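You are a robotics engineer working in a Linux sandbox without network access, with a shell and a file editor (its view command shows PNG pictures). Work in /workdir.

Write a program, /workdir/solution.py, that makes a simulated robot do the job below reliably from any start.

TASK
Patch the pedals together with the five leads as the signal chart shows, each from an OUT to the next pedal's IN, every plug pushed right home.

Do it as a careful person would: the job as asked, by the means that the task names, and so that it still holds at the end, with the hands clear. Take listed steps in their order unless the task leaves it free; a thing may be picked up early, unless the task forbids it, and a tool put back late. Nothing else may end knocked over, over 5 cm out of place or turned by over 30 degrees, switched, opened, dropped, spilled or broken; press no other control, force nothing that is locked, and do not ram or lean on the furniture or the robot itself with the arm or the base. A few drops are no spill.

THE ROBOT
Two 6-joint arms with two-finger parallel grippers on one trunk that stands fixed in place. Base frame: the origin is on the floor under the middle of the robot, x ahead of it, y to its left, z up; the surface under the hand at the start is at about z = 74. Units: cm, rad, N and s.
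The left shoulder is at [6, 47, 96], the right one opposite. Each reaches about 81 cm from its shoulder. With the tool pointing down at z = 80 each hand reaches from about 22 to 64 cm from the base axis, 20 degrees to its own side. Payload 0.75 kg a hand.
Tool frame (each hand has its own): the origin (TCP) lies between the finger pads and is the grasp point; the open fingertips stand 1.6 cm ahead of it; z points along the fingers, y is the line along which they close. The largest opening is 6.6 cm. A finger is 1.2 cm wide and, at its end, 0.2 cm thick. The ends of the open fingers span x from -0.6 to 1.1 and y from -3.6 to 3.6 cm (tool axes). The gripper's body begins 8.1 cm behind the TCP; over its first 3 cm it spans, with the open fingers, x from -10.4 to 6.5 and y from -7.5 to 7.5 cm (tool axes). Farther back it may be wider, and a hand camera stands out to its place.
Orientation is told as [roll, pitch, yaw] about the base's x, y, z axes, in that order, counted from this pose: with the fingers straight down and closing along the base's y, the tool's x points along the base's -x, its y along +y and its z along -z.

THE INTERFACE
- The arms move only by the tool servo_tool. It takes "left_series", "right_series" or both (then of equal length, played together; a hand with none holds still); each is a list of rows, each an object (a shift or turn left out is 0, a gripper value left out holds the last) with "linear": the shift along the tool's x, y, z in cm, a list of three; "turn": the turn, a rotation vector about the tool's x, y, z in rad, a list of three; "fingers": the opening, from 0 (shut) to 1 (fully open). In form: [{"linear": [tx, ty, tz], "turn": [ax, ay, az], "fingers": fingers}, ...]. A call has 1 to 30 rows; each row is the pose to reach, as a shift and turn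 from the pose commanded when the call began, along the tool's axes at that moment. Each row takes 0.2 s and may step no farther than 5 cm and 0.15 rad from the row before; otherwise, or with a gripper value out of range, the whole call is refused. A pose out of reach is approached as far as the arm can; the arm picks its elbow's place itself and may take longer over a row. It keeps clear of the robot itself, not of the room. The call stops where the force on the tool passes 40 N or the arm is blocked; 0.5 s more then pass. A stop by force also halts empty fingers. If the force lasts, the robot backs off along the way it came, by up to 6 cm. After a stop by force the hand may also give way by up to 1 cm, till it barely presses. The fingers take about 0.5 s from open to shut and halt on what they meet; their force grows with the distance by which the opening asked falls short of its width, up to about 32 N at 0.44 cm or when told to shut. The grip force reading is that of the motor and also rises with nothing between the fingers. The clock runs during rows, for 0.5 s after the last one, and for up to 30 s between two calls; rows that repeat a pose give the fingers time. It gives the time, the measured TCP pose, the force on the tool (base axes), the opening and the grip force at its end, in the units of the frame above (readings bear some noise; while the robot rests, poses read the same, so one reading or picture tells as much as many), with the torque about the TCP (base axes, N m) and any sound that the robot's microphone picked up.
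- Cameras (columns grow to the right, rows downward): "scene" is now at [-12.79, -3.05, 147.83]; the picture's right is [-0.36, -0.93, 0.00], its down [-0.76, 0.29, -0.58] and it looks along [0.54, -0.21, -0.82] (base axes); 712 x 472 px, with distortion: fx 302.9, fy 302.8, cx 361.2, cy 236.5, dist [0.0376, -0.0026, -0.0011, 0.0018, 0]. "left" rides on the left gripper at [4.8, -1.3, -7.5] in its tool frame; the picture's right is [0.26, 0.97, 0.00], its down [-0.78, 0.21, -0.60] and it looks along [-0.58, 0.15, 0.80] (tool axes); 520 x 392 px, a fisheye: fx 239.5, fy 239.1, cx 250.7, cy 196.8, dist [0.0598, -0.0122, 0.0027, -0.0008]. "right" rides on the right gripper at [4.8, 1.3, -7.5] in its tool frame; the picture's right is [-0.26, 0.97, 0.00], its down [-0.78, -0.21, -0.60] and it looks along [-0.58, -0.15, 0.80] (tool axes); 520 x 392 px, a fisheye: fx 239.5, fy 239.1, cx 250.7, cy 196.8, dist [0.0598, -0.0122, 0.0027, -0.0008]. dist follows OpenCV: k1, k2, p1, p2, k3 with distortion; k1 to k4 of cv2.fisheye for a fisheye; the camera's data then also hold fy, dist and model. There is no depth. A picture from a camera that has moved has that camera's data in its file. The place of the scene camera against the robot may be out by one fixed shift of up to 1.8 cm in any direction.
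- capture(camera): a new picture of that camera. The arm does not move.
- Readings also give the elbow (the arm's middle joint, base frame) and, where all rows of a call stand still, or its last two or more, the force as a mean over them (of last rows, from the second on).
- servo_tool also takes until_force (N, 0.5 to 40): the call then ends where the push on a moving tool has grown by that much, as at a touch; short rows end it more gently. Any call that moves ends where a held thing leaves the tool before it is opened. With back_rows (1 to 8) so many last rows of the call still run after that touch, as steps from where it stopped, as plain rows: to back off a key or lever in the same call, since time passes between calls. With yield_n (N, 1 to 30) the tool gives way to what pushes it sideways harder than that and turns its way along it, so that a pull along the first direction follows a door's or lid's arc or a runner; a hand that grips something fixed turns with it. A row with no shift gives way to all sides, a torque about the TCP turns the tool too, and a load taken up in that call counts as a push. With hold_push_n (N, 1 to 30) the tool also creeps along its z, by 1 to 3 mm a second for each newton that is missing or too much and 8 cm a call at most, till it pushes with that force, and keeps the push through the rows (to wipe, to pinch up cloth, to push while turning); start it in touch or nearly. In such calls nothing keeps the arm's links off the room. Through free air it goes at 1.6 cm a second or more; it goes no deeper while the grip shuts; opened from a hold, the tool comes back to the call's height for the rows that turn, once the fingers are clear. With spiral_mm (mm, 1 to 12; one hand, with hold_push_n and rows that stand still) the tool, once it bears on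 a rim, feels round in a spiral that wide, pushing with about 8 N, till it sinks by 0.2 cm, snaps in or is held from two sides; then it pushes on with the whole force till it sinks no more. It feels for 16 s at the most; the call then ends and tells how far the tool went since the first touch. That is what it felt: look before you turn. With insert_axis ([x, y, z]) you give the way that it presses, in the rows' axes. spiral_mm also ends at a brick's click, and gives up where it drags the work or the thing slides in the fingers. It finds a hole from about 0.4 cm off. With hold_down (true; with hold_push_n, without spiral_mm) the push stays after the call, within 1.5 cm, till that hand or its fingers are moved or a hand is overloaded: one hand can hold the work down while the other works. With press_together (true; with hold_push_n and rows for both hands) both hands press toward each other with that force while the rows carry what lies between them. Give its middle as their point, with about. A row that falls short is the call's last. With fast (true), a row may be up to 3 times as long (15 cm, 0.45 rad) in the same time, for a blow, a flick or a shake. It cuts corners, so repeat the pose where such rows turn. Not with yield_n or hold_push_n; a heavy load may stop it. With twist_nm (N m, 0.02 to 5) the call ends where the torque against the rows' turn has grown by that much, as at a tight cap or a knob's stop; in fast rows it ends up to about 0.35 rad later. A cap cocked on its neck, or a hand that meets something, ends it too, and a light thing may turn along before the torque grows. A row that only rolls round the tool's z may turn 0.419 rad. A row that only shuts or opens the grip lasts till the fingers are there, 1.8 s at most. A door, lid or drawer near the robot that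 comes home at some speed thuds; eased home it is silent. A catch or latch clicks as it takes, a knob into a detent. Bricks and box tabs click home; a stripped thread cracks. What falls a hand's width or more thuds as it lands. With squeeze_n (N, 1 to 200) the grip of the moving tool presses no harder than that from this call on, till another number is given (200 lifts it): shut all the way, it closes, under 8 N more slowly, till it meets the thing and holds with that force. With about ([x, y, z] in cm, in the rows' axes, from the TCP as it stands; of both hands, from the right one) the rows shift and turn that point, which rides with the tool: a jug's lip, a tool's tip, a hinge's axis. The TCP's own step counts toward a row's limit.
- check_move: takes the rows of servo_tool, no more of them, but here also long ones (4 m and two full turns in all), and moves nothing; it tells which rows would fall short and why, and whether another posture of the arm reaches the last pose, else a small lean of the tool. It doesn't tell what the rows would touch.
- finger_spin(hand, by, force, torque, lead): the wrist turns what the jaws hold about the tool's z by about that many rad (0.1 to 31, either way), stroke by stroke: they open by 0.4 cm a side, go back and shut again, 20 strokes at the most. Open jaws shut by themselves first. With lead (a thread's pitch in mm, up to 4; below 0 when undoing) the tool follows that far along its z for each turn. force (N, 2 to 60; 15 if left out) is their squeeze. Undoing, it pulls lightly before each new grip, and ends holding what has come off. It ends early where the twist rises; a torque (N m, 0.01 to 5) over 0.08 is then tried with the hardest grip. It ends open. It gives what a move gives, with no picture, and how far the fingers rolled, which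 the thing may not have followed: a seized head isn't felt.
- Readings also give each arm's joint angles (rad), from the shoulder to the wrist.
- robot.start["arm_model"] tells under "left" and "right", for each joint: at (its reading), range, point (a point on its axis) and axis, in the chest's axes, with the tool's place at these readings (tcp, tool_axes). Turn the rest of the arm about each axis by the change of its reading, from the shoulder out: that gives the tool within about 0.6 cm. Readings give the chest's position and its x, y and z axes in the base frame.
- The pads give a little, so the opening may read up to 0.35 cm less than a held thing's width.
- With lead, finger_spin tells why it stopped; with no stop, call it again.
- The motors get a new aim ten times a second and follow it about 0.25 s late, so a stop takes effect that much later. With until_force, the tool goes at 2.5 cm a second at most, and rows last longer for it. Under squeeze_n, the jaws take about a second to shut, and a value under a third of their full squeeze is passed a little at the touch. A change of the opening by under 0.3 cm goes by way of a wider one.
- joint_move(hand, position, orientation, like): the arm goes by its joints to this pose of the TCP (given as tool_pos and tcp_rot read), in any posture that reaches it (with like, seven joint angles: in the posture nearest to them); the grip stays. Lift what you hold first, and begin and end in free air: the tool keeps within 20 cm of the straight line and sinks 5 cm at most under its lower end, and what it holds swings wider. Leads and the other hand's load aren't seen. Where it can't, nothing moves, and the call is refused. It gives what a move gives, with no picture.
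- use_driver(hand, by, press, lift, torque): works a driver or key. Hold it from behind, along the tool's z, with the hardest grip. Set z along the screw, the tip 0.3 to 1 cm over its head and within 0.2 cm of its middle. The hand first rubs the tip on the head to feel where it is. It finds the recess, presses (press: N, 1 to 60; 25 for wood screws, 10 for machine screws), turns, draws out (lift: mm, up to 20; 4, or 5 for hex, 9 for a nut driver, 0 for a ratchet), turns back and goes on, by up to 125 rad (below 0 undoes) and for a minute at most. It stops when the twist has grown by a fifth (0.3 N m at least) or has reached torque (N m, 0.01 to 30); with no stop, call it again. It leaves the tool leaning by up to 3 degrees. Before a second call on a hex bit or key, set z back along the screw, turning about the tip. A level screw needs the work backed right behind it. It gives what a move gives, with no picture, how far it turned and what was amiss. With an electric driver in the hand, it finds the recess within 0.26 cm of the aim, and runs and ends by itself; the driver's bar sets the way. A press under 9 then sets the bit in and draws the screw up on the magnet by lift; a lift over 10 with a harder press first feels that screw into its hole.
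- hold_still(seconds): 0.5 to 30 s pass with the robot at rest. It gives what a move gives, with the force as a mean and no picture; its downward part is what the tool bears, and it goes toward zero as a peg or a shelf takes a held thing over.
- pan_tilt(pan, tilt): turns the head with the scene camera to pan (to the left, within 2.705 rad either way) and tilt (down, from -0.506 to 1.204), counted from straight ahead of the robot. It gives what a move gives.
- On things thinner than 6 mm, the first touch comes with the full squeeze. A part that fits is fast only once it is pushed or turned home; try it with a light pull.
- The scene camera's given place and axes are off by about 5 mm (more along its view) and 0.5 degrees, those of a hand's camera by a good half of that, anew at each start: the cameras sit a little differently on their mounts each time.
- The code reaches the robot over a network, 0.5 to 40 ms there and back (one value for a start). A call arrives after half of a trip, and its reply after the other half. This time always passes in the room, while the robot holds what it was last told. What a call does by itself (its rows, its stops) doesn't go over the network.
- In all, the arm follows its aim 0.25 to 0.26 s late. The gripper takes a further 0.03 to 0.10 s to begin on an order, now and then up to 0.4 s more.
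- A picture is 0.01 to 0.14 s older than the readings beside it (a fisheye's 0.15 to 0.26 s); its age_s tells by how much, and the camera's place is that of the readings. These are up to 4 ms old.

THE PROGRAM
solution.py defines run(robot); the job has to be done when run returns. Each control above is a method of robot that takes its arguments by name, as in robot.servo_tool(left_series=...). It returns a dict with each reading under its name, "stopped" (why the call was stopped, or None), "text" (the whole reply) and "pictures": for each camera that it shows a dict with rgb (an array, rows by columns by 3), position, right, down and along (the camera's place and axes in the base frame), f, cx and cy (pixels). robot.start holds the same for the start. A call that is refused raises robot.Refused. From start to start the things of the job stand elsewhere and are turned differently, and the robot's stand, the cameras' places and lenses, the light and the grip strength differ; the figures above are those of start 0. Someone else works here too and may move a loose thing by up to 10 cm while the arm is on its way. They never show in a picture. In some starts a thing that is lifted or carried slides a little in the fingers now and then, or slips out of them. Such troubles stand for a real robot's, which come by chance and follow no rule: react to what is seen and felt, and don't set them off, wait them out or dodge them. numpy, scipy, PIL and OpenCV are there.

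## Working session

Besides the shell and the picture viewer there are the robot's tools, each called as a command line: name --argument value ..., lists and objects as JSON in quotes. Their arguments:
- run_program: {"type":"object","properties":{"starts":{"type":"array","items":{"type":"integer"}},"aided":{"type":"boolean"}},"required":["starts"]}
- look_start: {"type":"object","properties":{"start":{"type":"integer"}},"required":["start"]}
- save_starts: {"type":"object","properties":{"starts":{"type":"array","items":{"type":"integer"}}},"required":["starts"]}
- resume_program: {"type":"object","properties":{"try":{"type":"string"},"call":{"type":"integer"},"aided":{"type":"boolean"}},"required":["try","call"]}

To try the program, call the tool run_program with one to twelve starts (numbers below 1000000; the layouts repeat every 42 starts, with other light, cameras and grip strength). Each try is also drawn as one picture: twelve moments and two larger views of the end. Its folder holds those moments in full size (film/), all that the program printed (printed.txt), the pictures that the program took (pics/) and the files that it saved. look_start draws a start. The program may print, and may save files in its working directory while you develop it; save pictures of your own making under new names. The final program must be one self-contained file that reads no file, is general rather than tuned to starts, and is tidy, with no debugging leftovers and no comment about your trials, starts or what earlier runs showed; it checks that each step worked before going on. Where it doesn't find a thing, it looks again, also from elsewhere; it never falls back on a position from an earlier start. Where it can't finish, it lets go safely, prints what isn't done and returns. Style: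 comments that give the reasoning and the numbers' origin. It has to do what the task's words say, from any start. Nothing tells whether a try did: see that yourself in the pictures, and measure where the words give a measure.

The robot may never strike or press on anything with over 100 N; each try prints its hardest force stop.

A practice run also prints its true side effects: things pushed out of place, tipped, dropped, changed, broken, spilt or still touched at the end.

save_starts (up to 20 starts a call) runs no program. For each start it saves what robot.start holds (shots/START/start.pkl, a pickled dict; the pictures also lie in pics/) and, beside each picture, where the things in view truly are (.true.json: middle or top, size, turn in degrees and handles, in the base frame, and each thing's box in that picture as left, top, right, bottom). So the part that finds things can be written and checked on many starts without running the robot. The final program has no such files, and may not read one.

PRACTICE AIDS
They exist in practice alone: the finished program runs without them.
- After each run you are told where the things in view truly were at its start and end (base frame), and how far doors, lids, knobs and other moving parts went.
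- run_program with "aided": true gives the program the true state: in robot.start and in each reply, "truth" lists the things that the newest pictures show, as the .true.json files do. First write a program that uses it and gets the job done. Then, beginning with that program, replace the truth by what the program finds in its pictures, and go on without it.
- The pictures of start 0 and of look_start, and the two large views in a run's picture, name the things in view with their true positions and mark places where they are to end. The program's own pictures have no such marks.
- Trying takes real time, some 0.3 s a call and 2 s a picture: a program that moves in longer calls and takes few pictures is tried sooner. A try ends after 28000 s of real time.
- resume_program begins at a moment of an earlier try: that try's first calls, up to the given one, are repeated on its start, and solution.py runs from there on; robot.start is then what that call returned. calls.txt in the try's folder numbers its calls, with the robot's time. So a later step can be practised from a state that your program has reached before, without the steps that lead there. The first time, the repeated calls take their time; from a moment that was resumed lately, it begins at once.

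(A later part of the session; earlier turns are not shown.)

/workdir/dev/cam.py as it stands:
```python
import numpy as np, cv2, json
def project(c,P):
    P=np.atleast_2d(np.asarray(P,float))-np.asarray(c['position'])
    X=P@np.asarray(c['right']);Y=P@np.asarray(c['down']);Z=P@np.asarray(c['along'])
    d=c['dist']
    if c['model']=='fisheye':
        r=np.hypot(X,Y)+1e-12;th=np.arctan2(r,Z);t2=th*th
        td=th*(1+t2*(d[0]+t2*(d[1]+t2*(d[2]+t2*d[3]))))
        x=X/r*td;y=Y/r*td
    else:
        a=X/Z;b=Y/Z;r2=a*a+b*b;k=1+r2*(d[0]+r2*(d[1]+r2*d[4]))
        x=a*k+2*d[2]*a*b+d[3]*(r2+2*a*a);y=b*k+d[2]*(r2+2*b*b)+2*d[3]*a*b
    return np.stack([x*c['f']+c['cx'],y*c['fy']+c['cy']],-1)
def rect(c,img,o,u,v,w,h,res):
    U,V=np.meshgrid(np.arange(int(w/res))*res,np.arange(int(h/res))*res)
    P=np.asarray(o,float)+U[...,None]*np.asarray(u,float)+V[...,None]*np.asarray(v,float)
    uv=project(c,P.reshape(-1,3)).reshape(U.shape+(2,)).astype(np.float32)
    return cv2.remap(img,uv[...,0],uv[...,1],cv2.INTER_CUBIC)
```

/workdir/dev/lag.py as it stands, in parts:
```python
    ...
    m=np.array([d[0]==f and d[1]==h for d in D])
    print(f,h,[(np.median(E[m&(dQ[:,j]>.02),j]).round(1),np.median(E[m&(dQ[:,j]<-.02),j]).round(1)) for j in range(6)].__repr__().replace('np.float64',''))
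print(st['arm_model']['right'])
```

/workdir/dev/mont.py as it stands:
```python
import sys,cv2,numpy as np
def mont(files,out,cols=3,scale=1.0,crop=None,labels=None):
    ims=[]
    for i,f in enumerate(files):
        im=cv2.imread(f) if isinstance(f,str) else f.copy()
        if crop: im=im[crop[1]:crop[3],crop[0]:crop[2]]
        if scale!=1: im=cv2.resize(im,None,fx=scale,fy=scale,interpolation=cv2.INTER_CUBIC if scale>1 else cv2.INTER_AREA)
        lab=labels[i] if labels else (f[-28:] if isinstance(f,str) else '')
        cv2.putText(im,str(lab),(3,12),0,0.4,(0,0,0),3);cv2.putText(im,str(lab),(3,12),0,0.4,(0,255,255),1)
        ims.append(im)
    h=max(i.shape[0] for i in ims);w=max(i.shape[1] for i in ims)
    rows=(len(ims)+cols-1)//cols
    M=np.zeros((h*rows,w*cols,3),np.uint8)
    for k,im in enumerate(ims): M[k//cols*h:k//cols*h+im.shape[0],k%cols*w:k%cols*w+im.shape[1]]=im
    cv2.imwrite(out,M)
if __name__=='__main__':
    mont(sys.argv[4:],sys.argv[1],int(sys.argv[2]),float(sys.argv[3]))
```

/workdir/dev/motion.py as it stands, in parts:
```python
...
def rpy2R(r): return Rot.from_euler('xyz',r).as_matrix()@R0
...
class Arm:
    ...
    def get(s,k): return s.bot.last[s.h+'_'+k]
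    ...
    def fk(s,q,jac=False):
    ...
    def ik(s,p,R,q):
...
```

```bash
cd /workdir; grep -v capture runs/012_start0/say.txt | sed -e 's/ dq \[.*\] F/ F/' -e 's/np.float64//g' -e 's/\[(\[4[0-9.]*, -2.[0-9]\], [-0-9.]*)\]//' | cut -c1-170 | head -150
```

```text
choose ((1.88920935033689), 'left', 10, 0, -20, (39.75123420162832), (50.70149376573773))
5 left to [28.  10.  81.8] err [-0.28  0.45 -0.8 ] rot [1.  0.6 0.2] F [1.6, -1.2, 5.9] op 3.01
7 left to [28.  10.  77.8] err [ 0.04 -0.01 -0.05] rot [ 0.   0.1 -0.4] F [0.9, -5.4, 4.5] op 3.01
       T [([32.0, 13.3, 74.7], -30.0, 89), ([29.3, 9.2, 74.6], -32.0, 90)] 
9 left to [28.  10.  76.4] err [ 0.12  0.01 -0.01] rot [-0.1 -0.2  0.2] F [2.4, -3.9, 4.8] op 3.01
10 left to [28.  10.  75.8] err [ 0.04 -0.02  0.14] rot [-0.2 -0.1  0.2] F [1.4, -1.1, 8.8] op 2.97
11 left to [28.  10.  75.2] err [ 0.04 -0.07  0.73] rot [-0.1 -0.4 -0.3] F [-7.8, 11.6, 21.2] op 2.94
       T [([32.0, 13.3, 74.7], -30.0, 89), ([28.4, 7.9, 74.7], -38.0, 90)] 
  grip 1.15 31.8 [27.79  9.46 75.87]
13 left to [34.1  2.  79.4] err [-0.13 -0.   -0.14] rot [ 0.  -0.   0.2] F [2.4, -2.3, 4.1] op 1.15
       T [([36.1, 12.3, 74.7], 19.0, 90), ([34.7, 0.8, 78.1], -5.0, 91)] 
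14 left to [36.   1.8 79.8] err [-0.24  0.27 -0.32] rot [ 0.4  0.3 -0.4] F [-9.7, 13.0, 2.4] op 1.15
       T [([36.0, 12.3, 74.7], 19.0, 90), ([36.6, 1.0, 78.3], -1.0, 91)] 
16 left to [37.6  1.9 79.7] err [-0.01  0.01 -0.04] rot [ 0.2 -0.1  0.1] F [-10.8, 13.5, 2.3] op 1.15
       T [([36.1, 12.3, 74.7], 23.0, 90), ([38.4, 0.8, 78.6], 0.0, 91)] 
  push 2 depth 0.43 lat [ 0.   -0.04  0.  ] rot [-0.3  0.2 -0. ] F [-8.1, 7.3, 3.2]
       T [([36.1, 12.3, 74.7], 25.0, 90), ([39.3, 0.7, 78.6], 0.0, 91)] 
  push 2 depth 1.14 lat [ 0.   -0.1  -0.02] rot [-0.4  0.2  0.2] F [-15.0, 14.4, 2.2]
       T [([36.1, 12.4, 74.7], 27.0, 90), ([40.0, 0.7, 78.6], 0.0, 91)] 
  push 2 depth 1.76 lat [ 0.   -0.15 -0.04] rot [-0.4  0.2  0.2] F [-18.4, 16.7, 4.1]
       T [([36.1, 12.4, 74.7], 30.0, 90), ([40.7, 0.7, 78.5], 0.0, 91)] 
  push 2 depth 1.83 lat [ 0.   -0.26 -0.17] rot [-0.1  0.9 -0. ] F [-23.9, 20.7, 5.4]
       T [([36.2, 12.4, 74.7], 30.0, 90), ([40.7, 0.6, 78.5], 1.0, 92)] 
  push 5 depth 1.86 lat [ 0.   -0.26 -0.19] rot [0.1 0.8 0.2] F [-10.3, 4.1, 6.5]
       T [([36.2, 12.4, 74.7], 30.0, 90), ([40.8, 0.6, 78.5], 1.0, 92)] 
  push 8 depth 1.89 lat [ 0.   -0.28 -0.17] rot [-0.   0.8  0. ] F [-17.9, 8.4, 4.0]
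       T [([36.2, 12.3, 74.7], 30.0, 90), ([40.8, 0.6, 78.5], 1.0, 92)] 
  push 11 depth 1.94 lat [ 0.   -0.26 -0.17] rot [0.  0.7 0.2] F [-19.0, 6.3, 3.4]
       T [([36.2, 12.4, 74.7], 31.0, 90), ([40.8, 0.6, 78.5], 1.0, 92)] 
  push 14 depth 2.04 lat [ 0.   -0.25 -0.13] rot [-0.2  0.5  0.4] F [-22.6, 7.7, 4.1]
       T [([36.2, 12.4, 74.7], 31.0, 90), ([40.9, 0.6, 78.5], 1.0, 92)] 
     | heard: snap
  push 17 depth 3.07 lat [ 0.   -0.07  0.1 ] rot [-0.8 -0.4  0.8] F [-18.5, 2.5, 2.0]
       T [([36.1, 12.6, 74.7], 34.0, 90), ([41.9, 0.7, 78.6], 1.0, 89)] 
RESULT yellow 2.8 True -0.5
30 left to [41.2  1.7 86.9] err [-0.05  0.26 -1.45] rot [1.1 1.  0.3] F [-2.5, 1.7, -9.6] op 2.69
       T [([36.1, 12.6, 74.7], 34.0, 90), ([41.9, 0.7, 78.6], 1.0, 89)] 
choose ((0.04), 'left', 20, 0, 0, (45.46642395401395), (43.90132133842808))
31 left to [34.9 11.8 81.8] err [0.16 0.03 0.05] rot [-0.  -0.3  0.3] F [2.8, -3.0, 5.1] op 2.96
33 left to [34.9 11.8 77.8] err [ 0.06 -0.03  0.15] rot [-0.1 -0.3  0.4] F [1.9, -4.4, 4.7] op 2.96
       T [([36.1, 12.6, 74.7], 34.0, 90), ([41.9, 0.7, 78.6], 1.0, 89)] 
35 left to [34.9 11.8 76.4] err [-0.11 -0.03  0.02] rot [ 0.2  0.3 -0.5] F [0.5, -2.0, 4.8] op 2.96
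36 left to [34.9 11.8 75.8] err [-0.1   0.01  0.04] rot [ 0.   0.2 -0.2] F [-1.5, -0.2, 8.9] op 2.96
37 left to [34.9 11.8 75.2] err [-0.05 -0.08  0.64] rot [ 0.1  0.2 -0.4] F [-16.9, 21.4, 17.3] op 3.12
     | stopped in row 1 (left hand): the force on the tool passed its limit at 40 N (the readings are from after the stop); the commanded pose is now the measured one
       T [([36.8, 11.9, 74.7], 33.0, 90), ([41.9, 0.7, 78.6], 1.0, 89)] 
  grip 2.22 0.1 [34.94 11.65 75.86]
40 left to [34.9 11.8 83.8] err [-0.09 -0.17  0.  ] rot [-0.2  0.6 -0.1] F [-2.0, 2.7, -7.9] op 2.94
choose ((0.04), 'left', 20, 0, 0, (51.08931893238985), (46.70638088377134))
42 left to [31.7  0.3 81.8] err [ 0.08 -0.16  1.06] rot [-1.  -0.2  0. ] F [2.4, -4.3, 4.4] op 2.94
44 left to [31.7  0.3 77.8] err [-0.01 -0.01 -0.1 ] rot [ 0.1  0.1 -0.1] F [0.6, -2.7, 4.7] op 2.94
       T [([33.2, 0.5, 74.6], 7.0, 90), ([33.8, -4.6, 74.6], 7.0, 90)] 
46 left to [31.7  0.3 76.4] err [-0.04  0.02  0.02] rot [ 0.2  0.1 -0. ] F [-0.8, -1.3, 4.2] op 2.94
47 left to [31.7  0.3 75.8] err [-0.04  0.04  0.07] rot [ 0.1  0.1 -0.1] F [-1.0, 2.6, 7.5] op 2.9
48 left to [31.7  0.3 75.2] err [-0.01 -0.06  0.66] rot [ 0.1 -0.1 -0.1] F [-9.8, 22.9, 13.7] op 2.78
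       T [([33.3, -0.8, 74.7], 1.0, 90), ([33.8, -4.6, 74.6], 7.0, 90)] 
  grip 1.19 31.9 [31.72  0.08 75.86]
50 left to [33.9 10.9 79.8] err [ 0.01 -0.08  0.19] rot [-0.3  0.  -0. ] F [0.8, -4.8, 4.5] op 1.18
       T [([35.5, 9.7, 78.8], -6.0, 89), ([34.3, -3.6, 74.7], -32.0, 90)] 
51 left to [35.2 10.9 79.8] err [-0.15 -0.06 -0.16] rot [-0.3 -0.1 -0.2] F [-8.7, 11.6, 2.4] op 1.18
       T [([36.7, 9.8, 78.5], 0.0, 90), ([34.3, -3.6, 74.7], -32.0, 90)] 
53 left to [36.8 10.9 79.7] err [-0.07 -0.08 -0.09] rot [-0.2 -0.  -0.2] F [-10.3, 11.9, 1.3] op 1.18
       T [([38.4, 9.8, 78.5], 0.0, 90), ([34.3, -3.6, 74.7], -33.0, 90)] 
  push 2 depth 0.52 lat [ 0.   -0.08  0.02] rot [-0.2  0.1  0.1] F [-10.5, 10.6, 1.6]
       T [([39.5, 9.9, 78.6], 1.0, 90), ([34.3, -3.6, 74.7], -37.0, 90)] 
  push 2 depth 1.08 lat [ 0.   -0.12  0.01] rot [-0.3  0.4  0.2] F [-16.5, 11.9, 3.5]
       T [([40.1, 9.8, 78.6], 1.0, 89), ([34.3, -3.6, 74.7], -38.0, 90)] 
  push 2 depth 1.63 lat [ 0.   -0.16 -0.01] rot [-0.3  0.4  0.1] F [-16.5, 12.3, 3.8]
       T [([40.6, 9.8, 78.6], 1.0, 89), ([34.4, -3.6, 74.7], -40.0, 90)] 
  push 2 depth 1.79 lat [ 0.   -0.23 -0.11] rot [-0.1  0.8  0.2] F [-21.9, 15.5, 5.9]
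       T [([40.8, 9.8, 78.6], 2.0, 90), ([34.4, -3.6, 74.7], -40.0, 90)] 
  push 5 depth 1.82 lat [ 0.   -0.23 -0.11] rot [0.  0.8 0.1] F [-15.8, 6.8, 3.4]
       T [([40.8, 9.8, 78.6], 2.0, 90), ([34.4, -3.6, 74.7], -40.0, 90)] 
  push 8 depth 1.84 lat [ 0.   -0.21 -0.13] rot [-0.1  0.8  0.3] F [-19.4, 7.6, 3.5]
       T [([40.8, 9.8, 78.6], 2.0, 90), ([34.4, -3.6, 74.7], -40.0, 90)] 
  push 11 depth 1.89 lat [ 0.   -0.21 -0.13] rot [-0.1  0.8  0.3] F [-21.2, 8.1, 3.0]
       T [([40.9, 9.8, 78.6], 2.0, 90), ([34.4, -3.6, 74.7], -40.0, 90)] 
  push 14 depth 2.28 lat [ 0.   -0.17 -0.11] rot [-0.4  0.5  0.3] F [-23.3, 7.3, 1.4]
       T [([41.2, 9.8, 78.6], 2.0, 90), ([34.4, -3.7, 74.7], -41.0, 90)] 
  push 14 depth 2.51 lat [ 0.   -0.16 -0.08] rot [-0.4  0.4  0.3] F [-28.3, 13.0, 1.2]
       T [([41.5, 9.8, 78.6], 1.0, 90), ([34.4, -3.7, 74.7], -42.0, 90)] 
  push 17 depth 2.81 lat [ 0.   -0.13  0.  ] rot [-0.2  0.4  0.2] F [-32.6, 15.1, 1.1]
       T [([41.8, 9.9, 78.7], 1.0, 89), ([34.4, -3.7, 74.7], -44.0, 90)] 
  push 17 depth 2.97 lat [ 0.   -0.13 -0.02] rot [-0.2  0.5  0.3] F [-34.5, 15.3, 4.7]
       T [([41.9, 9.9, 78.7], 1.0, 89), ([34.4, -3.7, 74.7], -44.0, 90)] 
RESULT blue 12 False -0.5
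69 left to [40.4 11.1 86.7] err [-0.06  0.13 -0.02] rot [0.3 0.4 0.2] F [-0.4, 2.9, -8.6] op 2.68
       T [([41.9, 9.9, 78.6], 0.0, 89), ([34.4, -3.7, 74.7], -45.0, 90)] 
choose ((0.6219617973215497), 'right', 20, 0, 0, (54.2231730813079), (50.9365465411625))
70 left to [34. 38. 98.] err [-0.21  0.29  0.3 ] rot [-0.9  0.1  0.3] F [9.8, -4.3, -0.4] op 2.68
71 right to [33.3 -2.6 81.8] err [-0.29 -0.38 -1.39] rot [-1.2  0.8 -0. ] F [3.1, 6.6, 4.6] op 3.0
73 right to [33.3 -2.6 77.8] err [-0.08 -0.09 -0.04] rot [-0.4  0.2  0.4] F [-0.5, 0.9, 4.2] op 3.0
       T [([41.9, 9.9, 78.6], 0.0, 89), ([34.4, -3.7, 74.7], -45.0, 90)] 
75 right to [33.3 -2.6 76.4] err [-0.06  0.1   0.03] rot [ 0.3  0.1 -0.1] F [-1.9, -3.1, 4.6] op 3.0
76 right to [33.3 -2.6 75.8] err [-0.12  0.02 -0.04] rot [ 0.1  0.3 -0. ] F [-5.5, -12.1, 6.9] op 3.02
77 right to [33.3 -2.6 75.2] err [-0.09  0.06  0.56] rot [0.  0.  0.2] F [-6.8, -13.3, 13.2] op 3.09
       T [([41.9, 9.9, 78.6], 0.0, 89), ([34.4, -3.7, 74.7], -47.0, 90)] 
  grip 1.19 31.7 [33.16 -2.57 75.76]
79 right to [34.  -5.  79.7] err [0.06 0.03 0.24] rot [ 0.2 -0.1 -0.4] F [1.8, 5.2, 5.4] op 1.15
       T [([41.9, 9.9, 78.6], 0.0, 89), ([36.2, -4.4, 79.0], -2.0, 91)] 
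80 right to [35.1 -5.6 79.5] err [-0.35 -0.27 -0.37] rot [-0.   0.8  0.1] F [-9.2, -14.5, 3.1] op 1.15
       T [([41.9, 9.9, 78.6], 1.0, 89), ([36.9, -5.2, 78.2], 0.0, 91)] 
82 right to [36.6 -5.5 79.5] err [-0.06  0.04 -0.05] rot [-0.3 -0.  -0.3] F [-9.2, -15.4, 2.7] op 1.15
       T [([41.9, 9.9, 78.6], 1.0, 89), ([38.6, -4.9, 78.5], 0.0, 91)] 
  push 2 depth 0.39 lat [ 0.    0.07 -0.05] rot [-0.4 -0.1  0.3] F [-10.9, -12.9, 1.4]
       T [([41.8, 9.9, 78.6], 1.0, 89), ([39.6, -4.9, 78.5], 0.0, 92)] 
  push 2 depth 1.07 lat [ 0.    0.13 -0.06] rot [-0.3  0.1  0. ] F [-14.1, -17.3, 1.8]
       T [([41.8, 9.9, 78.6], 1.0, 89), ([40.3, -4.8, 78.5], 0.0, 91)] 
  push 2 depth 1.64 lat [ 0.    0.12 -0.06] rot [-0.3  0.2  0. ] F [-16.2, -16.7, 3.1]
       T [([41.8, 9.9, 78.6], 1.0, 89), ([40.9, -4.8, 78.5], 0.0, 91)] 
  push 2 depth 1.82 lat [ 0.    0.18 -0.11] rot [-0.2  0.6 -0.5] F [-18.7, -14.2, 5.8]
       T [([41.8, 9.9, 78.6], 1.0, 89), ([41.0, -4.8, 78.5], -1.0, 91)] 
  push 5 depth 1.85 lat [ 0.    0.21 -0.13] rot [ 0.1  0.5 -0.7] F [-8.8, 2.1, 6.0]
       T [([41.8, 9.9, 78.6], 1.0, 89), ([41.1, -4.8, 78.5], -1.0, 91)] 
  push 8 depth 1.89 lat [ 0.    0.18 -0.14] rot [ 0.1  0.4 -0.6] F [-16.1, -5.3, 4.7]
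       T [([41.8, 9.9, 78.6], 1.0, 89), ([41.1, -4.8, 78.5], -1.0, 92)] 
  push 11 depth 2.18 lat [ 0.    0.21 -0.05] rot [ 0.4  0.1 -0.8] F [-13.7, 0.1, 2.5]
       T [([41.8, 9.9, 78.6], 1.0, 89), ([41.4, -4.8, 78.5], -1.0, 91)] 
  push 11 depth 2.41 lat [ 0.    0.17 -0.03] rot [ 0.4 -0.  -0.1] F [-19.0, -9.6, 1.8]
       T [([41.8, 9.9, 78.6], 1.0, 89), ([41.6, -4.8, 78.5], 0.0, 91)] 
     | heard: snap
  push 14 depth 2.92 lat [0.   0.15 0.02] rot [ 0.5 -0.1 -0. ] F [-21.8, -9.0, 1.9]
       T [([41.8, 9.9, 78.6], 1.0, 89), ([42.1, -4.8, 78.6], 0.0, 91)] 
RESULT blue -2.8 True -0.6000000000000014
96 right to [40.  -5.3 86.6] err [-0.05 -0.33 -1.65] rot [-1.7  0.8 -0. ] F [-2.1, -2.5, -8.6] op 2.67
       T [([41.8, 9.9, 78.6], 1.0, 89), ([42.1, -4.8, 78.6], 0.0, 91)] 
choose ((0.04), 'left', 20, 0, 0, (35.32518873598804), (40.00664661703119))
98 right to [ 34. -38.  98.] err [ 0.07 -0.34 -0.47] rot [-0.6  0.4  0. ] F [10.6, 3.9, 0.5] op 2.67
99 left to [34.3 18.9 81.8] err [ 0.08 -0.25  0.1 ] rot [-0.2  0.   0. ] F [3.1, -3.2, 5.2] op 2.96
101 left to [34.3 18.9 77.8] err [-0.25 -0.3   0.04] rot [-0.   0.  -0.7] F [2.9, -3.3, 5.9] op 2.96
       T [([35.6, 24.2, 74.6], -1.0, 90), ([35.8, 18.9, 74.6], 1.0, 90)] 
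103 left to [34.3 18.9 76.4] err [-0.1  -0.33  0.63] rot [-0.6 -0.4 -0.4] F [-5.6, -1.1, 19.4] op 2.97
       T [([35.7, 23.7, 74.6], 2.0, 90), ([35.9, 19.3, 74.6], 3.0, 90)] 
  grip 0.0 23.7 [34.15 18.71 76.33]
106 left to [34.3 18.9 83.8] err [ 0.13 -0.16 -0.09] rot [ 0.1 -0.2  0.3] F [-2.4, 1.2, -8.9] op 3.0
choose ((0.24551132062062567), 'left', 20, 0, 0, (31.6660475036056), (51.43356660333807))
107 left to [34.2 23.6 81.8] err [-0.1   0.06  0.01] rot [-0.2 -0.1  0.1] F [1.3, -3.6, 6.1] op 3.0
109 left to [34.2 23.6 77.8] err [-0.01 -0.02 -0.03] rot [-0.  -0.1  0.1] F [2.0, -2.7, 5.4] op 3.0
       T [([35.7, 23.7, 74.6], 2.0, 90), ([35.8, 20.7, 74.6], 9.0, 90)] 
111 left to [34.2 23.6 76.4] err [-0.18  0.05 -0.12] rot [ 0.2  0.4 -0.3] F [-6.2, 6.8, 7.2] op 3.0
112 left to [34.2 23.6 75.8] err [-0.1   0.04  0.1 ] rot [ 0.1  0.1 -0.2] F [-8.2, 6.3, 11.4] op 2.95
113 left to [34.2 23.6 75.2] err [ 0.04 -0.05  0.63] rot [ 0.  -0.3 -0.5] F [-15.8, 11.1, 27.9] op 2.85
       T [([35.7, 22.1, 74.6], -5.0, 90), ([35.9, 20.0, 74.6], 6.0, 90)] 
  grip 1.17 31.9 [34.28 23.36 75.81]
115 left to [34.3  5.6 79.9] err [-0.03  0.19 -0.24] rot [ 0.6  0.2 -0.3] F [0.1, -0.2, 4.9] op 1.16
       T [([35.9, 4.6, 78.5], -6.0, 91), ([33.0, 13.9, 74.7], 52.0, 90)] 
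116 left to [35.5  5.3 79.7] err [-0.16  0.14 -0.18] rot [ 0.3 -0.1 -0. ] F [-7.9, 13.1, 2.3] op 1.16
       T [([37.0, 4.5, 78.4], 1.0, 92), ([32.6, 12.8, 74.7], 59.0, 90)] 
118 left to [37.   5.2 79.7] err [-0.07  0.06  0.  ] rot [ 0.1  0.1 -0.2] F [-11.1, 16.1, 2.0] op 1.16
       T [([38.6, 4.3, 78.6], 1.0, 91), ([32.8, 12.7, 74.7], 69.0, 90)] 
```

View /workdir/runs/012_start35/film.png

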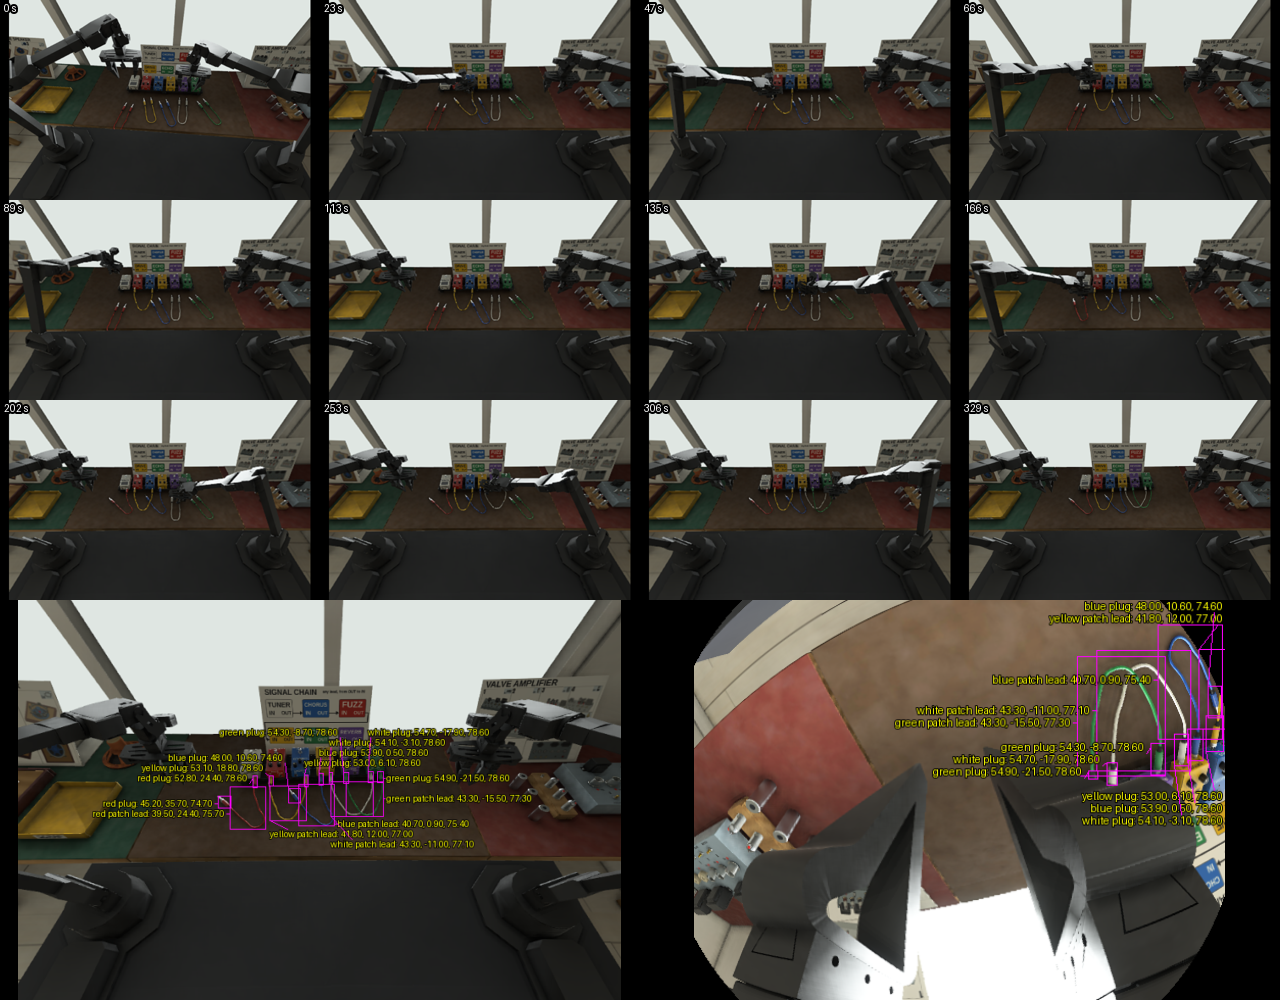

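```bash
cd /workdir; for s in 0 35; do echo == $s; grep -v capture runs/012_start$s/say.txt | sed -e 's/ dq \[.*\] F/ F/' -e 's/np.float64//g' | grep -B3 -E "RESULT|grip 0|grip 2" | grep -v -E "^--|heard" | cut -c1-175 ; done | tail -n +22
```

```text
       T [([41.1, 4.2, 78.5], 2.0, 92), ([33.1, 12.9, 74.7], 81.0, 90)] [([48.7, -2.1], 0.0)]
RESULT red 6.4 False -1.6000000000000014
  push 14 depth 2.91 lat [ 0.    0.19 -0.03] rot [0.3 0.1 0.4] F [-25.2, -12.8, 0.7]
       T [([42.1, -8.4, 78.6], -1.0, 90), ([37.3, -17.6, 74.7], -28.0, 90)] [([48.7, -2.1], 0.0)]
RESULT white -6.4 True -0.6000000000000014
  push 14 depth 2.89 lat [0.   0.14 0.03] rot [ 0.2  0.1 -0. ] F [-31.8, -15.5, 2.6]
       T [([42.1, -14.0, 78.6], -1.0, 90), ([35.3, -26.5, 74.7], -39.0, 90)] [([48.7, -2.1], 0.0)]
RESULT green -12 True -0.6000000000000014
205 right to [ 34.1 -25.6  75.2] err [0.16 0.07 0.76] rot [-0.  -0.5  0.2] F [-13.4, -9.2, 28.0] op 3.12
     | stopped in row 1 (right hand): the force on the tool passed its limit at 58 N (the readings are from after the stop); the commanded pose is now the measured one
       T [([42.1, -14.0, 78.6], -1.0, 90), ([35.0, -26.7, 74.7], -43.0, 90)] [([48.7, -2.1], 0.0)]
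  grip 2.72 0.1 [ 34.18 -25.5   75.96]
== 35
     | stopped in row 4 (left hand): the force on the tool passed its limit at 40 N (the readings are from after the stop); the commanded pose is now the measured one
  push 14 depth 2.35 lat [ 0.   -0.14 -0.21] rot [-0.   0.1 -0. ] F [3.7, -2.2, 4.7]
       T [([44.7, 17.7, 74.7], 37.0, 90), ([52.3, 6.2, 78.5], 2.0, 92)] [([59.5, 3.6], 1.0)]
RESULT yellow 2.8 False -1.153527148389082
  push 14 depth 3.20 lat [ 0.   -0.03  0.01] rot [-0.6 -0.2 -0.1] F [-33.6, 11.6, 2.9]
       T [([52.8, 19.1, 78.6], 1.0, 89), ([52.3, 6.3, 78.6], 1.0, 91)] [([59.5, 3.6], 1.0)]
RESULT yellow 15.6 True -0.4284672577699318
       T [([42.7, 6.2, 74.6], 25.0, 90), ([44.9, 0.7, 74.6], 22.0, 90)] []
  push 8 depth 13.34 lat [-0.02  1.25  0.77] rot [-1.  -3.2  3.8] F [6.8, -2.1, -4.1]
       T [([42.7, 6.2, 74.6], 25.0, 90), ([44.9, 0.7, 74.6], 22.0, 90)] []
RESULT blue 12 False -10.75206502189043
  push 17 depth 2.79 lat [-0.    0.26  0.  ] rot [ 0.4 -0.3  0.2] F [-36.8, -14.6, 1.0]
       T [([47.8, 10.5, 74.6], 32.0, 90), ([53.1, 0.7, 78.7], 1.0, 89)] [([59.5, 3.6], 1.0)]
RESULT blue -2.8 True -0.44963722766902414
  push 2 depth 3.08 lat [ 0.   -0.07 -0.22] rot [0.2 1.3 0.4] F [-28.7, 10.7, 8.7]
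       T [([45.2, 35.4, 74.7], 41.0, 90), ([52.7, 24.7, 78.5], 1.0, 91)] [([59.5, 3.6], 1.0)]
RESULT red 21.2 True -0.43071855123677744
148 left to [44.1 34.4 75.2] err [-0.01 -0.03  0.6 ] rot [ 0.5 -0.4  0.1] F [-20.3, 4.4, 26.7] op 3.15
     | stopped in row 1 (left hand): the force on the tool passed its limit at 45 N (the readings are from after the stop); the commanded pose is now the measured one
       T [([45.2, 35.7, 74.7], 47.0, 90), ([52.7, 24.7, 78.6], 1.0, 91)] [([59.5, 3.6], 1.0)]
  grip 2.6 0.0 [44.25 34.33 75.87]
  push 14 depth 3.48 lat [-0.    0.13  0.06] rot [ 0.5 -0.6  0.2] F [-28.4, -10.8, 1.8]
       T [([47.9, -7.3, 74.7], 35.0, 90), ([53.8, -17.7, 78.6], 1.0, 89)] [([59.8, 3.6], 1.0)]
RESULT white -21.2 True -0.07086811950556851
  push 14 depth 2.89 lat [-0.    0.19 -0.14] rot [-0.2 -0.2  0.3] F [-32.7, -16.0, 1.6]
       T [([53.5, -3.0, 78.6], 1.0, 89), ([53.8, -17.8, 78.6], 1.0, 90)] [([59.8, 3.6], 1.0)]
RESULT white -6.4 True -0.41422636197133467
  push 11 depth 3.05 lat [-0.    0.15 -0.28] rot [ 0.4 -0.1  0.1] F [-32.3, -15.1, 1.2]
       T [([53.6, -8.5, 78.6], 1.0, 91), ([44.8, -22.7, 74.7], -48.0, 90)] [([59.8, 3.6], 1.0)]
RESULT green -12 True -0.4102298278607536
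  push 14 depth 4.17 lat [ 0.   -0.15  0.27] rot [ 0.3 -1.   0. ] F [-24.5, -8.1, -1.3]
       T [([54.3, -8.7, 78.6], 3.0, 91), ([54.9, -21.5, 78.6], 1.0, 89)] [([60.3, 3.6], 3.0)]
RESULT green -24.8 True 0.6626908921578694
```

```bash
cd /workdir; ls runs/012_start35/pics | grep scene.png;  python3 - <<'E'
import sys;sys.path.insert(0,'dev')
from mont import mont
import glob
f=sorted(glob.glob('runs/012_start35/pics/*scene.png'))[2:]+sorted(glob.glob('runs/012_start0/pics/*scene.png'))[2:]
mont(f,'tmp/a.png',3,2,(230,150,490,340))
E
```

```text
000_scene.png
004_scene.png
066_scene.png
138_scene.png
178_scene.png
239_scene.png
297_scene.png
300_scene.png
```

View /workdir/tmp/a.png

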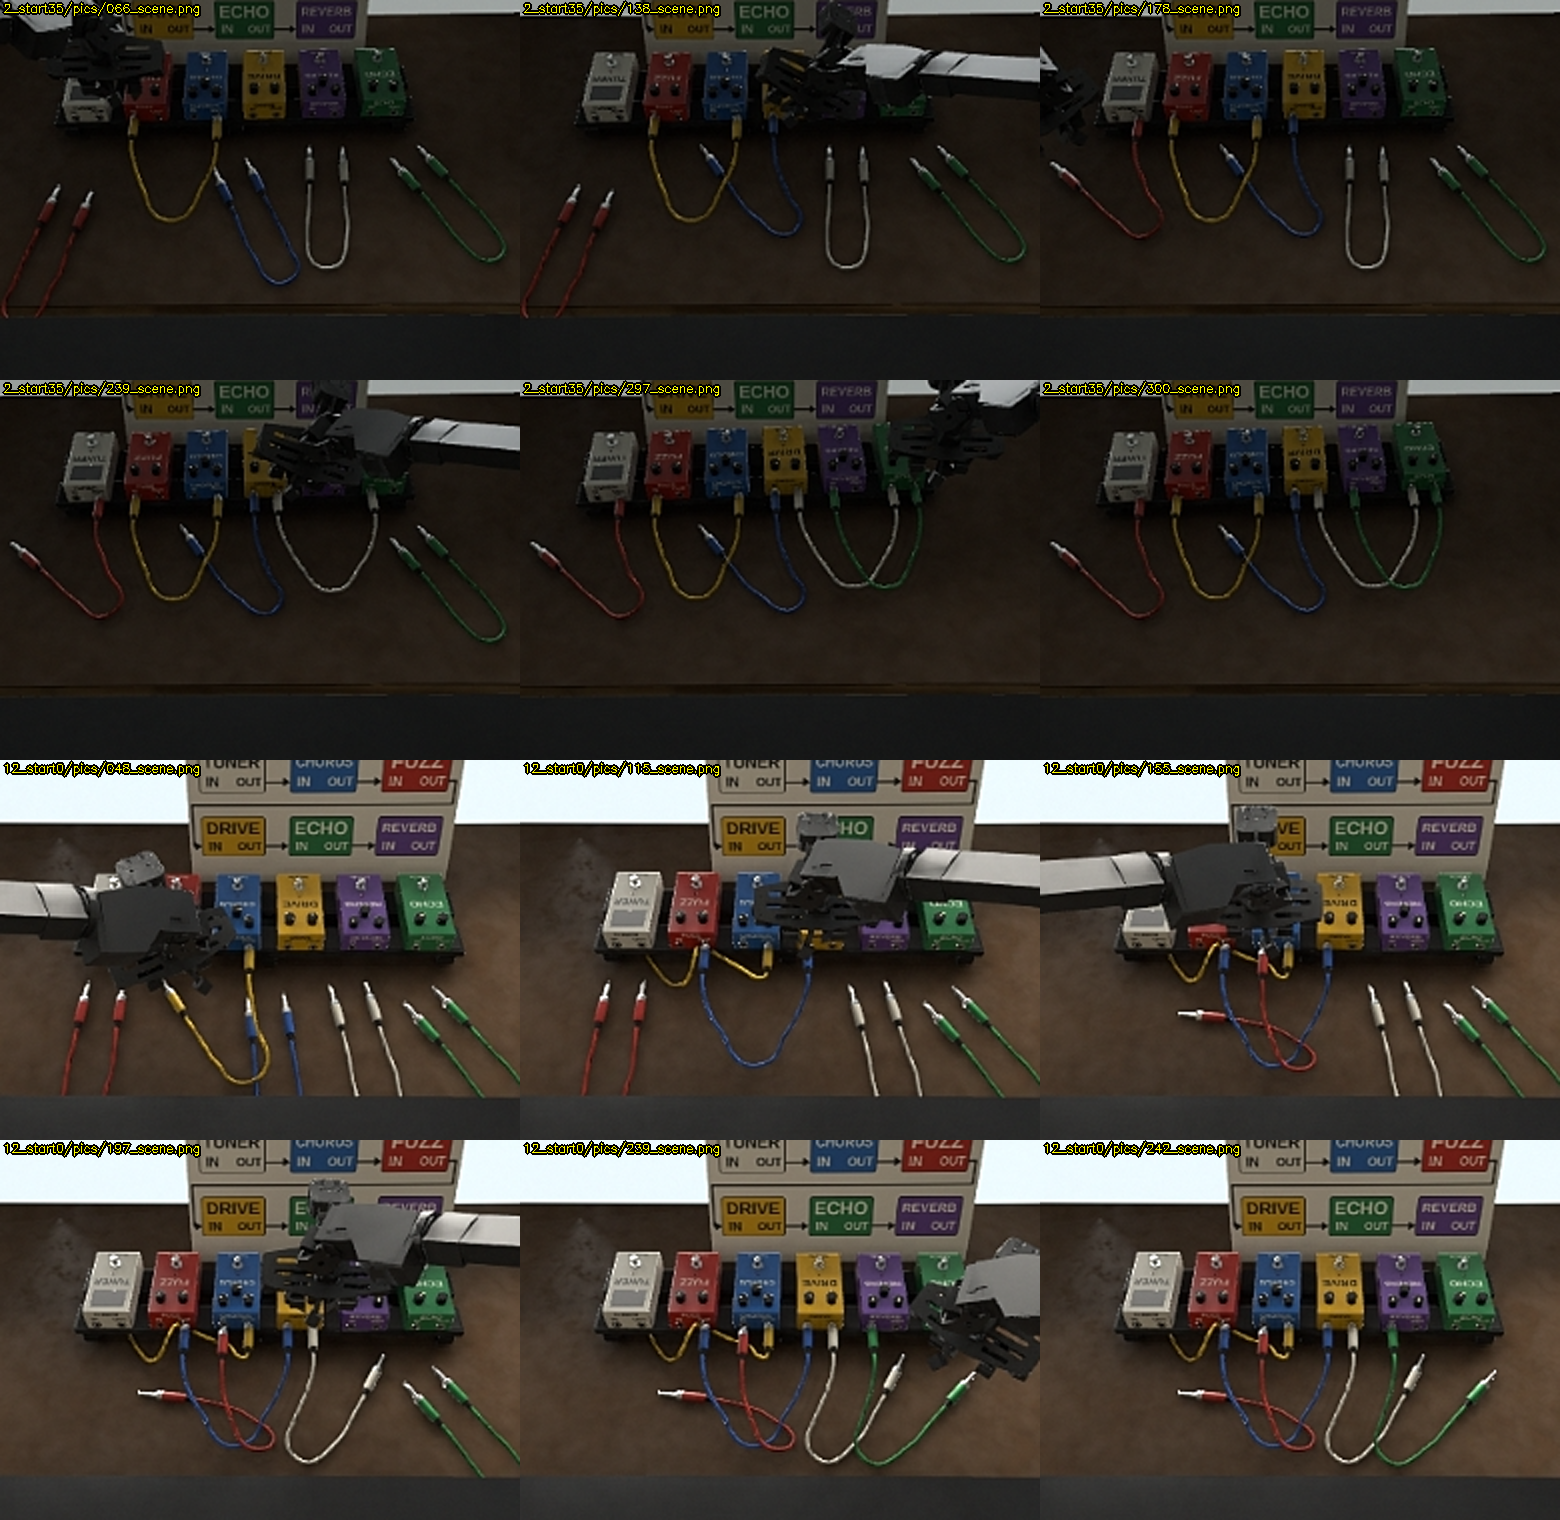

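```bash
cd /workdir; cat > dev/data.py <<'E'
import pickle,cv2,numpy as np,glob
def load(run):
    L=pickle.load(open(glob.glob(f'runs/{run}')[0]+'/log.pkl','rb'));out=[];last=L[0][2];board=None
    for i,(n,k,o) in enumerate(L):
        if 'left_tool_pos' in o: last=o
        for x in o.get('truth') or []:
            if x['name']=='pedalboard': board=x
        if n=='capture':
            p=dict(o['pictures'][k['camera']])
            if 'png' in p: p['rgb']=cv2.imdecode(p.pop('png'),1)
            out.append(dict(i=i,cam=k['camera'],pic=p,tag=o.get('tag',''),last=last,truth=o.get('truth'),board=board,start=L[0][2]))
    return out
E
python3 - <<'E'
import sys;sys.path.insert(0,'dev')
from data import *;from mont import mont
ims=[];lab=[]
for r in('012_start0','012_start35'):
    D=[d for d in load(r) if d['tag'].startswith('gap')]
    for d in D[:12]:
        ims.append(np.clip((d['pic']['rgb'][90:330,170:350,::-1]/255.)**.7*255,0,255).astype(np.uint8));lab.append(f"{d['i']} {d['cam']}")
mont(ims,'tmp/a.png',8,1.15,labels=lab)
E
```

```text
(no output)
```

View /workdir/tmp/a.png

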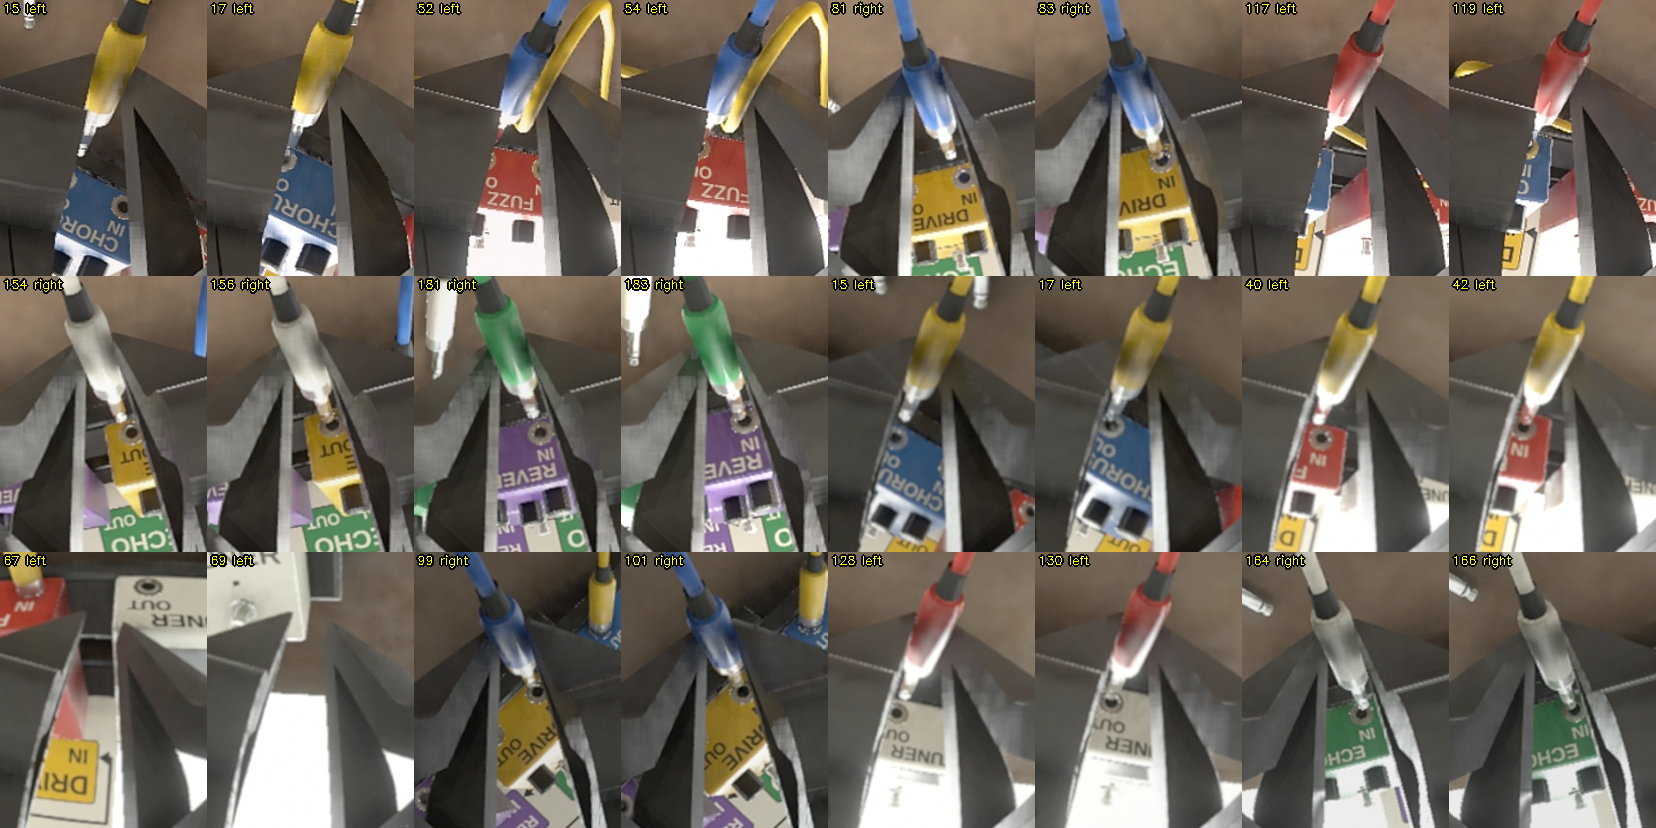

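```bash
cd /workdir; grep -n -A8 "capture left low blue" runs/012_start35/say.txt | cut -c1-230 | head -14; cat > dev/cal2.py <<'E'
import sys;sys.path.insert(0,'dev')
from cam import *;from base import *
from scipy.optimize import least_squares
np.set_printoptions(linewidth=200,suppress=True,precision=2)
OUT=pickle.load(open('tmp/cal.pkl','rb'))
for s in(0,8,13,35):
  st=pickle.load(open(f'shots/{s}/start.pkl','rb'))
  for h in('left','right'):
    K=Kin(st,h);O=[o for o in OUT if o[0]==s and o[1]==h]
    Q=[K.ik(np.array(o[4][h+'_tool_pos']),rpy2R(o[4][h+'_tcp_rot']),np.array(o[4][h+'_joint angles'])[K.k])[0] for o in O]
    def f(x,mode):
        r=[]
        for o,q in zip(O,Q):
            c=dict(o[3]);p0,R0_=K.fk(q)
            if mode==0: p1,R1=K.fk(q+x[:6])
            else: p1,R1=p0+x[:3]*30,R0_@Rot.from_rotvec(x[3:6]).as_matrix()
            M=R1@Rot.from_rotvec(x[9:12]).as_matrix()@R0_.T
            c['position']=p1+R1@(R0_.T@(c['position']-p0)+x[6:9])
            for k in('right','down','along'):c[k]=M@o[3][k]
            D=[d for d in o[5] if d[2]>.66]
            if not D: continue
            J=np.array([o[6][d[0]][0] for d in D]);c0=np.mean([j[0] for j in o[6]],0);J=(J-c0)@Rot.from_rotvec([0,0,x[12]]).as_matrix().T+c0
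            r.append((project(c,J)-np.array([d[1] for d in D])).ravel())
        return np.r_[np.concatenate(r),x[:6]/.05,x[6:9]/.25,x[9:12]/.005,x[12]/.005]
    for mode in(0,1):
        r=least_squares(f,np.zeros(13),args=(mode,),loss='cauchy',f_scale=2.);e=np.abs(r.fun[:-13])
        print(s,h,mode,len(e)//2,np.degrees(r.x[:6]) if mode==0 else np.r_[r.x[:3]*30,np.degrees(r.x[3:6])],r.x[6:9],np.degrees(r.x[9:]),'med',np.median(e).round(2),'80%',np.percentile(e,80).round(2))
E
python3 dev/cal2.py
```

```text
89:60 capture left low blue
90-       T [([42.9, 5.6, 74.6], 22.0, 90), ([44.9, 0.7, 74.6], 22.0, 90)] [([59.5, 3.6], 1.0)]
91-61 left to [41.5  5.  76.4] err [-0.2   0.39 -0.38] rot [ 0.9  0.4 -0.2] dq [ 0.  3.  9. -3.  5. -4.] lag [ -2.  18. -10.   5.  -1.  -4.] F [-9.1, 13.0, 5.3] op 2.97
92-62 left to [41.5  5.  75.8] err [-0.19  0.31 -0.01] rot [ 0.8  0.4 -0.3] dq [ 0. -3.  7.  0. 10. -9.] lag [-2. 24. -8.  4. -6.  1.] F [-11.7, 16.0, 9.8] op 3.03
93-63 left to [41.5  5.  75.2] err [-0.16  0.27  0.58] rot [ 0.8  0.4 -0.3] dq [  0. -14.   6.   3.  19. -14.] lag [ -2.  35.  -8.  -1. -15.   7.] F [-11.4, 12.4, 14.7] op 3.04
94-     | stopped in row 1 (left hand): the force on the tool passed its limit at 40 N (the readings are from after the stop); the commanded pose is now the measured one
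95-       T [([42.9, 5.9, 74.6], 26.0, 90), ([44.9, 0.7, 74.6], 22.0, 90)] [([59.5, 3.6], 1.0)]
96-  grip 1.15 32.8 [41.39  5.36 75.79]
97-65 left to [44.7 15.4 79.8] err [-0.09 -0.21  0.22] rot [ 0.3  0.4 -0.5] dq [  3.  -1. -10.  13.  16. -20.] lag [ -4.  21.   6. -11. -11.  12.] F [1.0, -1.5, 4.5] op 1.45
0 left 0 3 [-0.72 -1.37  0.51  1.92 -1.36 -1.45] [ 0.04  0.01 -0.06] [ 0.01 -0.01  0.01 -0.01] med 0.14 80% 14.72
0 left 1 3 [ 0.43  0.03  0.54  3.23 -0.97  0.02] [ 0.03 -0.   -0.02] [ 0.02 -0.01 -0.   -0.02] med 0.19 80% 14.59
0 right 0 27 [-0.41 -0.06  0.03  1.18 -1.51  1.07] [ 0.13 -0.19 -0.03] [-0.08 -0.05  0.03  0.09] med 0.57 80% 1.24
0 right 1 27 [ 0.37  0.08 -0.58 -2.   -1.28  1.98] [ 0.23  0.04 -0.52] [-0.02 -0.01  0.02 -0.07] med 0.68 80% 1.54
8 left 0 37 [ -5.4    0.36  -4.03   3.36  -2.8  -10.43] [ 5.94 -0.2  -0.24] [ 0.15 -0.11  0.07 -0.06] med 1.75 80% 8.08
8 left 1 37 [-0.44  0.99  0.29  2.58 -3.29  1.51] [ 0.4  -0.12 -0.14] [ 0.04  0.    0.02 -0.09] med 2.13 80% 16.7
8 right 0 27 [-0.43  0.12 -0.22  0.21  0.62 -3.06] [ 0.29 -0.43 -0.36] [-1.26  0.03  0.01 -0.18] med 0.51 80% 2.43
8 right 1 27 [-0.05 -0.79 -0.06 -1.35  0.51 -2.95] [ 0.07  0.03 -0.32] [-0.01 -0.01 -0.02 -0.04] med 0.61 80% 2.13
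13 left 0 18 [-0.98  0.64 -0.25  0.74 -1.53 -1.78] [ 0.01 -0.39 -0.18] [0.01 0.18 0.04 0.04] med 1.18 80% 2.53
13 left 1 18 [ 1.3  -0.31 -1.36  2.    0.67  0.64] [ 0.19  0.   -1.17] [ 0.01  0.02 -0.    0.14] med 0.92 80% 2.63
13 right 0 33 [ 0.31  0.01 -0.22 -0.29 -0.18  0.61] [ 0.17 -0.05  0.58] [ 0.12 -0.01  0.02 -0.04] med 0.52 80% 1.07
13 right 1 33 [-0.25  0.31 -0.2   0.16 -0.54  0.72] [-0.07  0.03  0.32] [-0.01  0.01  0.   -0.31] med 0.5 80% 1.12
35 left 0 34 [-0.06 -0.2   0.05 -0.83 -0.52  4.96] [ 0.31 -0.33 -0.23] [ 0.07 -0.06 -0.01 -0.14] med 0.94 80% 2.56
35 left 1 34 [ 0.24 -0.6   0.08 -0.03 -1.01 -4.64] [ 0.16  0.18 -0.43] [-0.03 -0.01 -0.05 -0.46] med 0.94 80% 2.71
35 right 0 25 [-0.04  0.44  0.27  1.78 -2.31  3.4 ] [ 0.13 -0.34 -0.53] [-0.13  0.    0.06  0.15] med 0.82 80% 2.07
35 right 1 25 [ 0.08  0.35 -1.59 -3.25  0.02  4.82] [ 0.04  0.01 -1.43] [-0.02 -0.01  0.03 -0.92] med 0.84 80% 2.79
```

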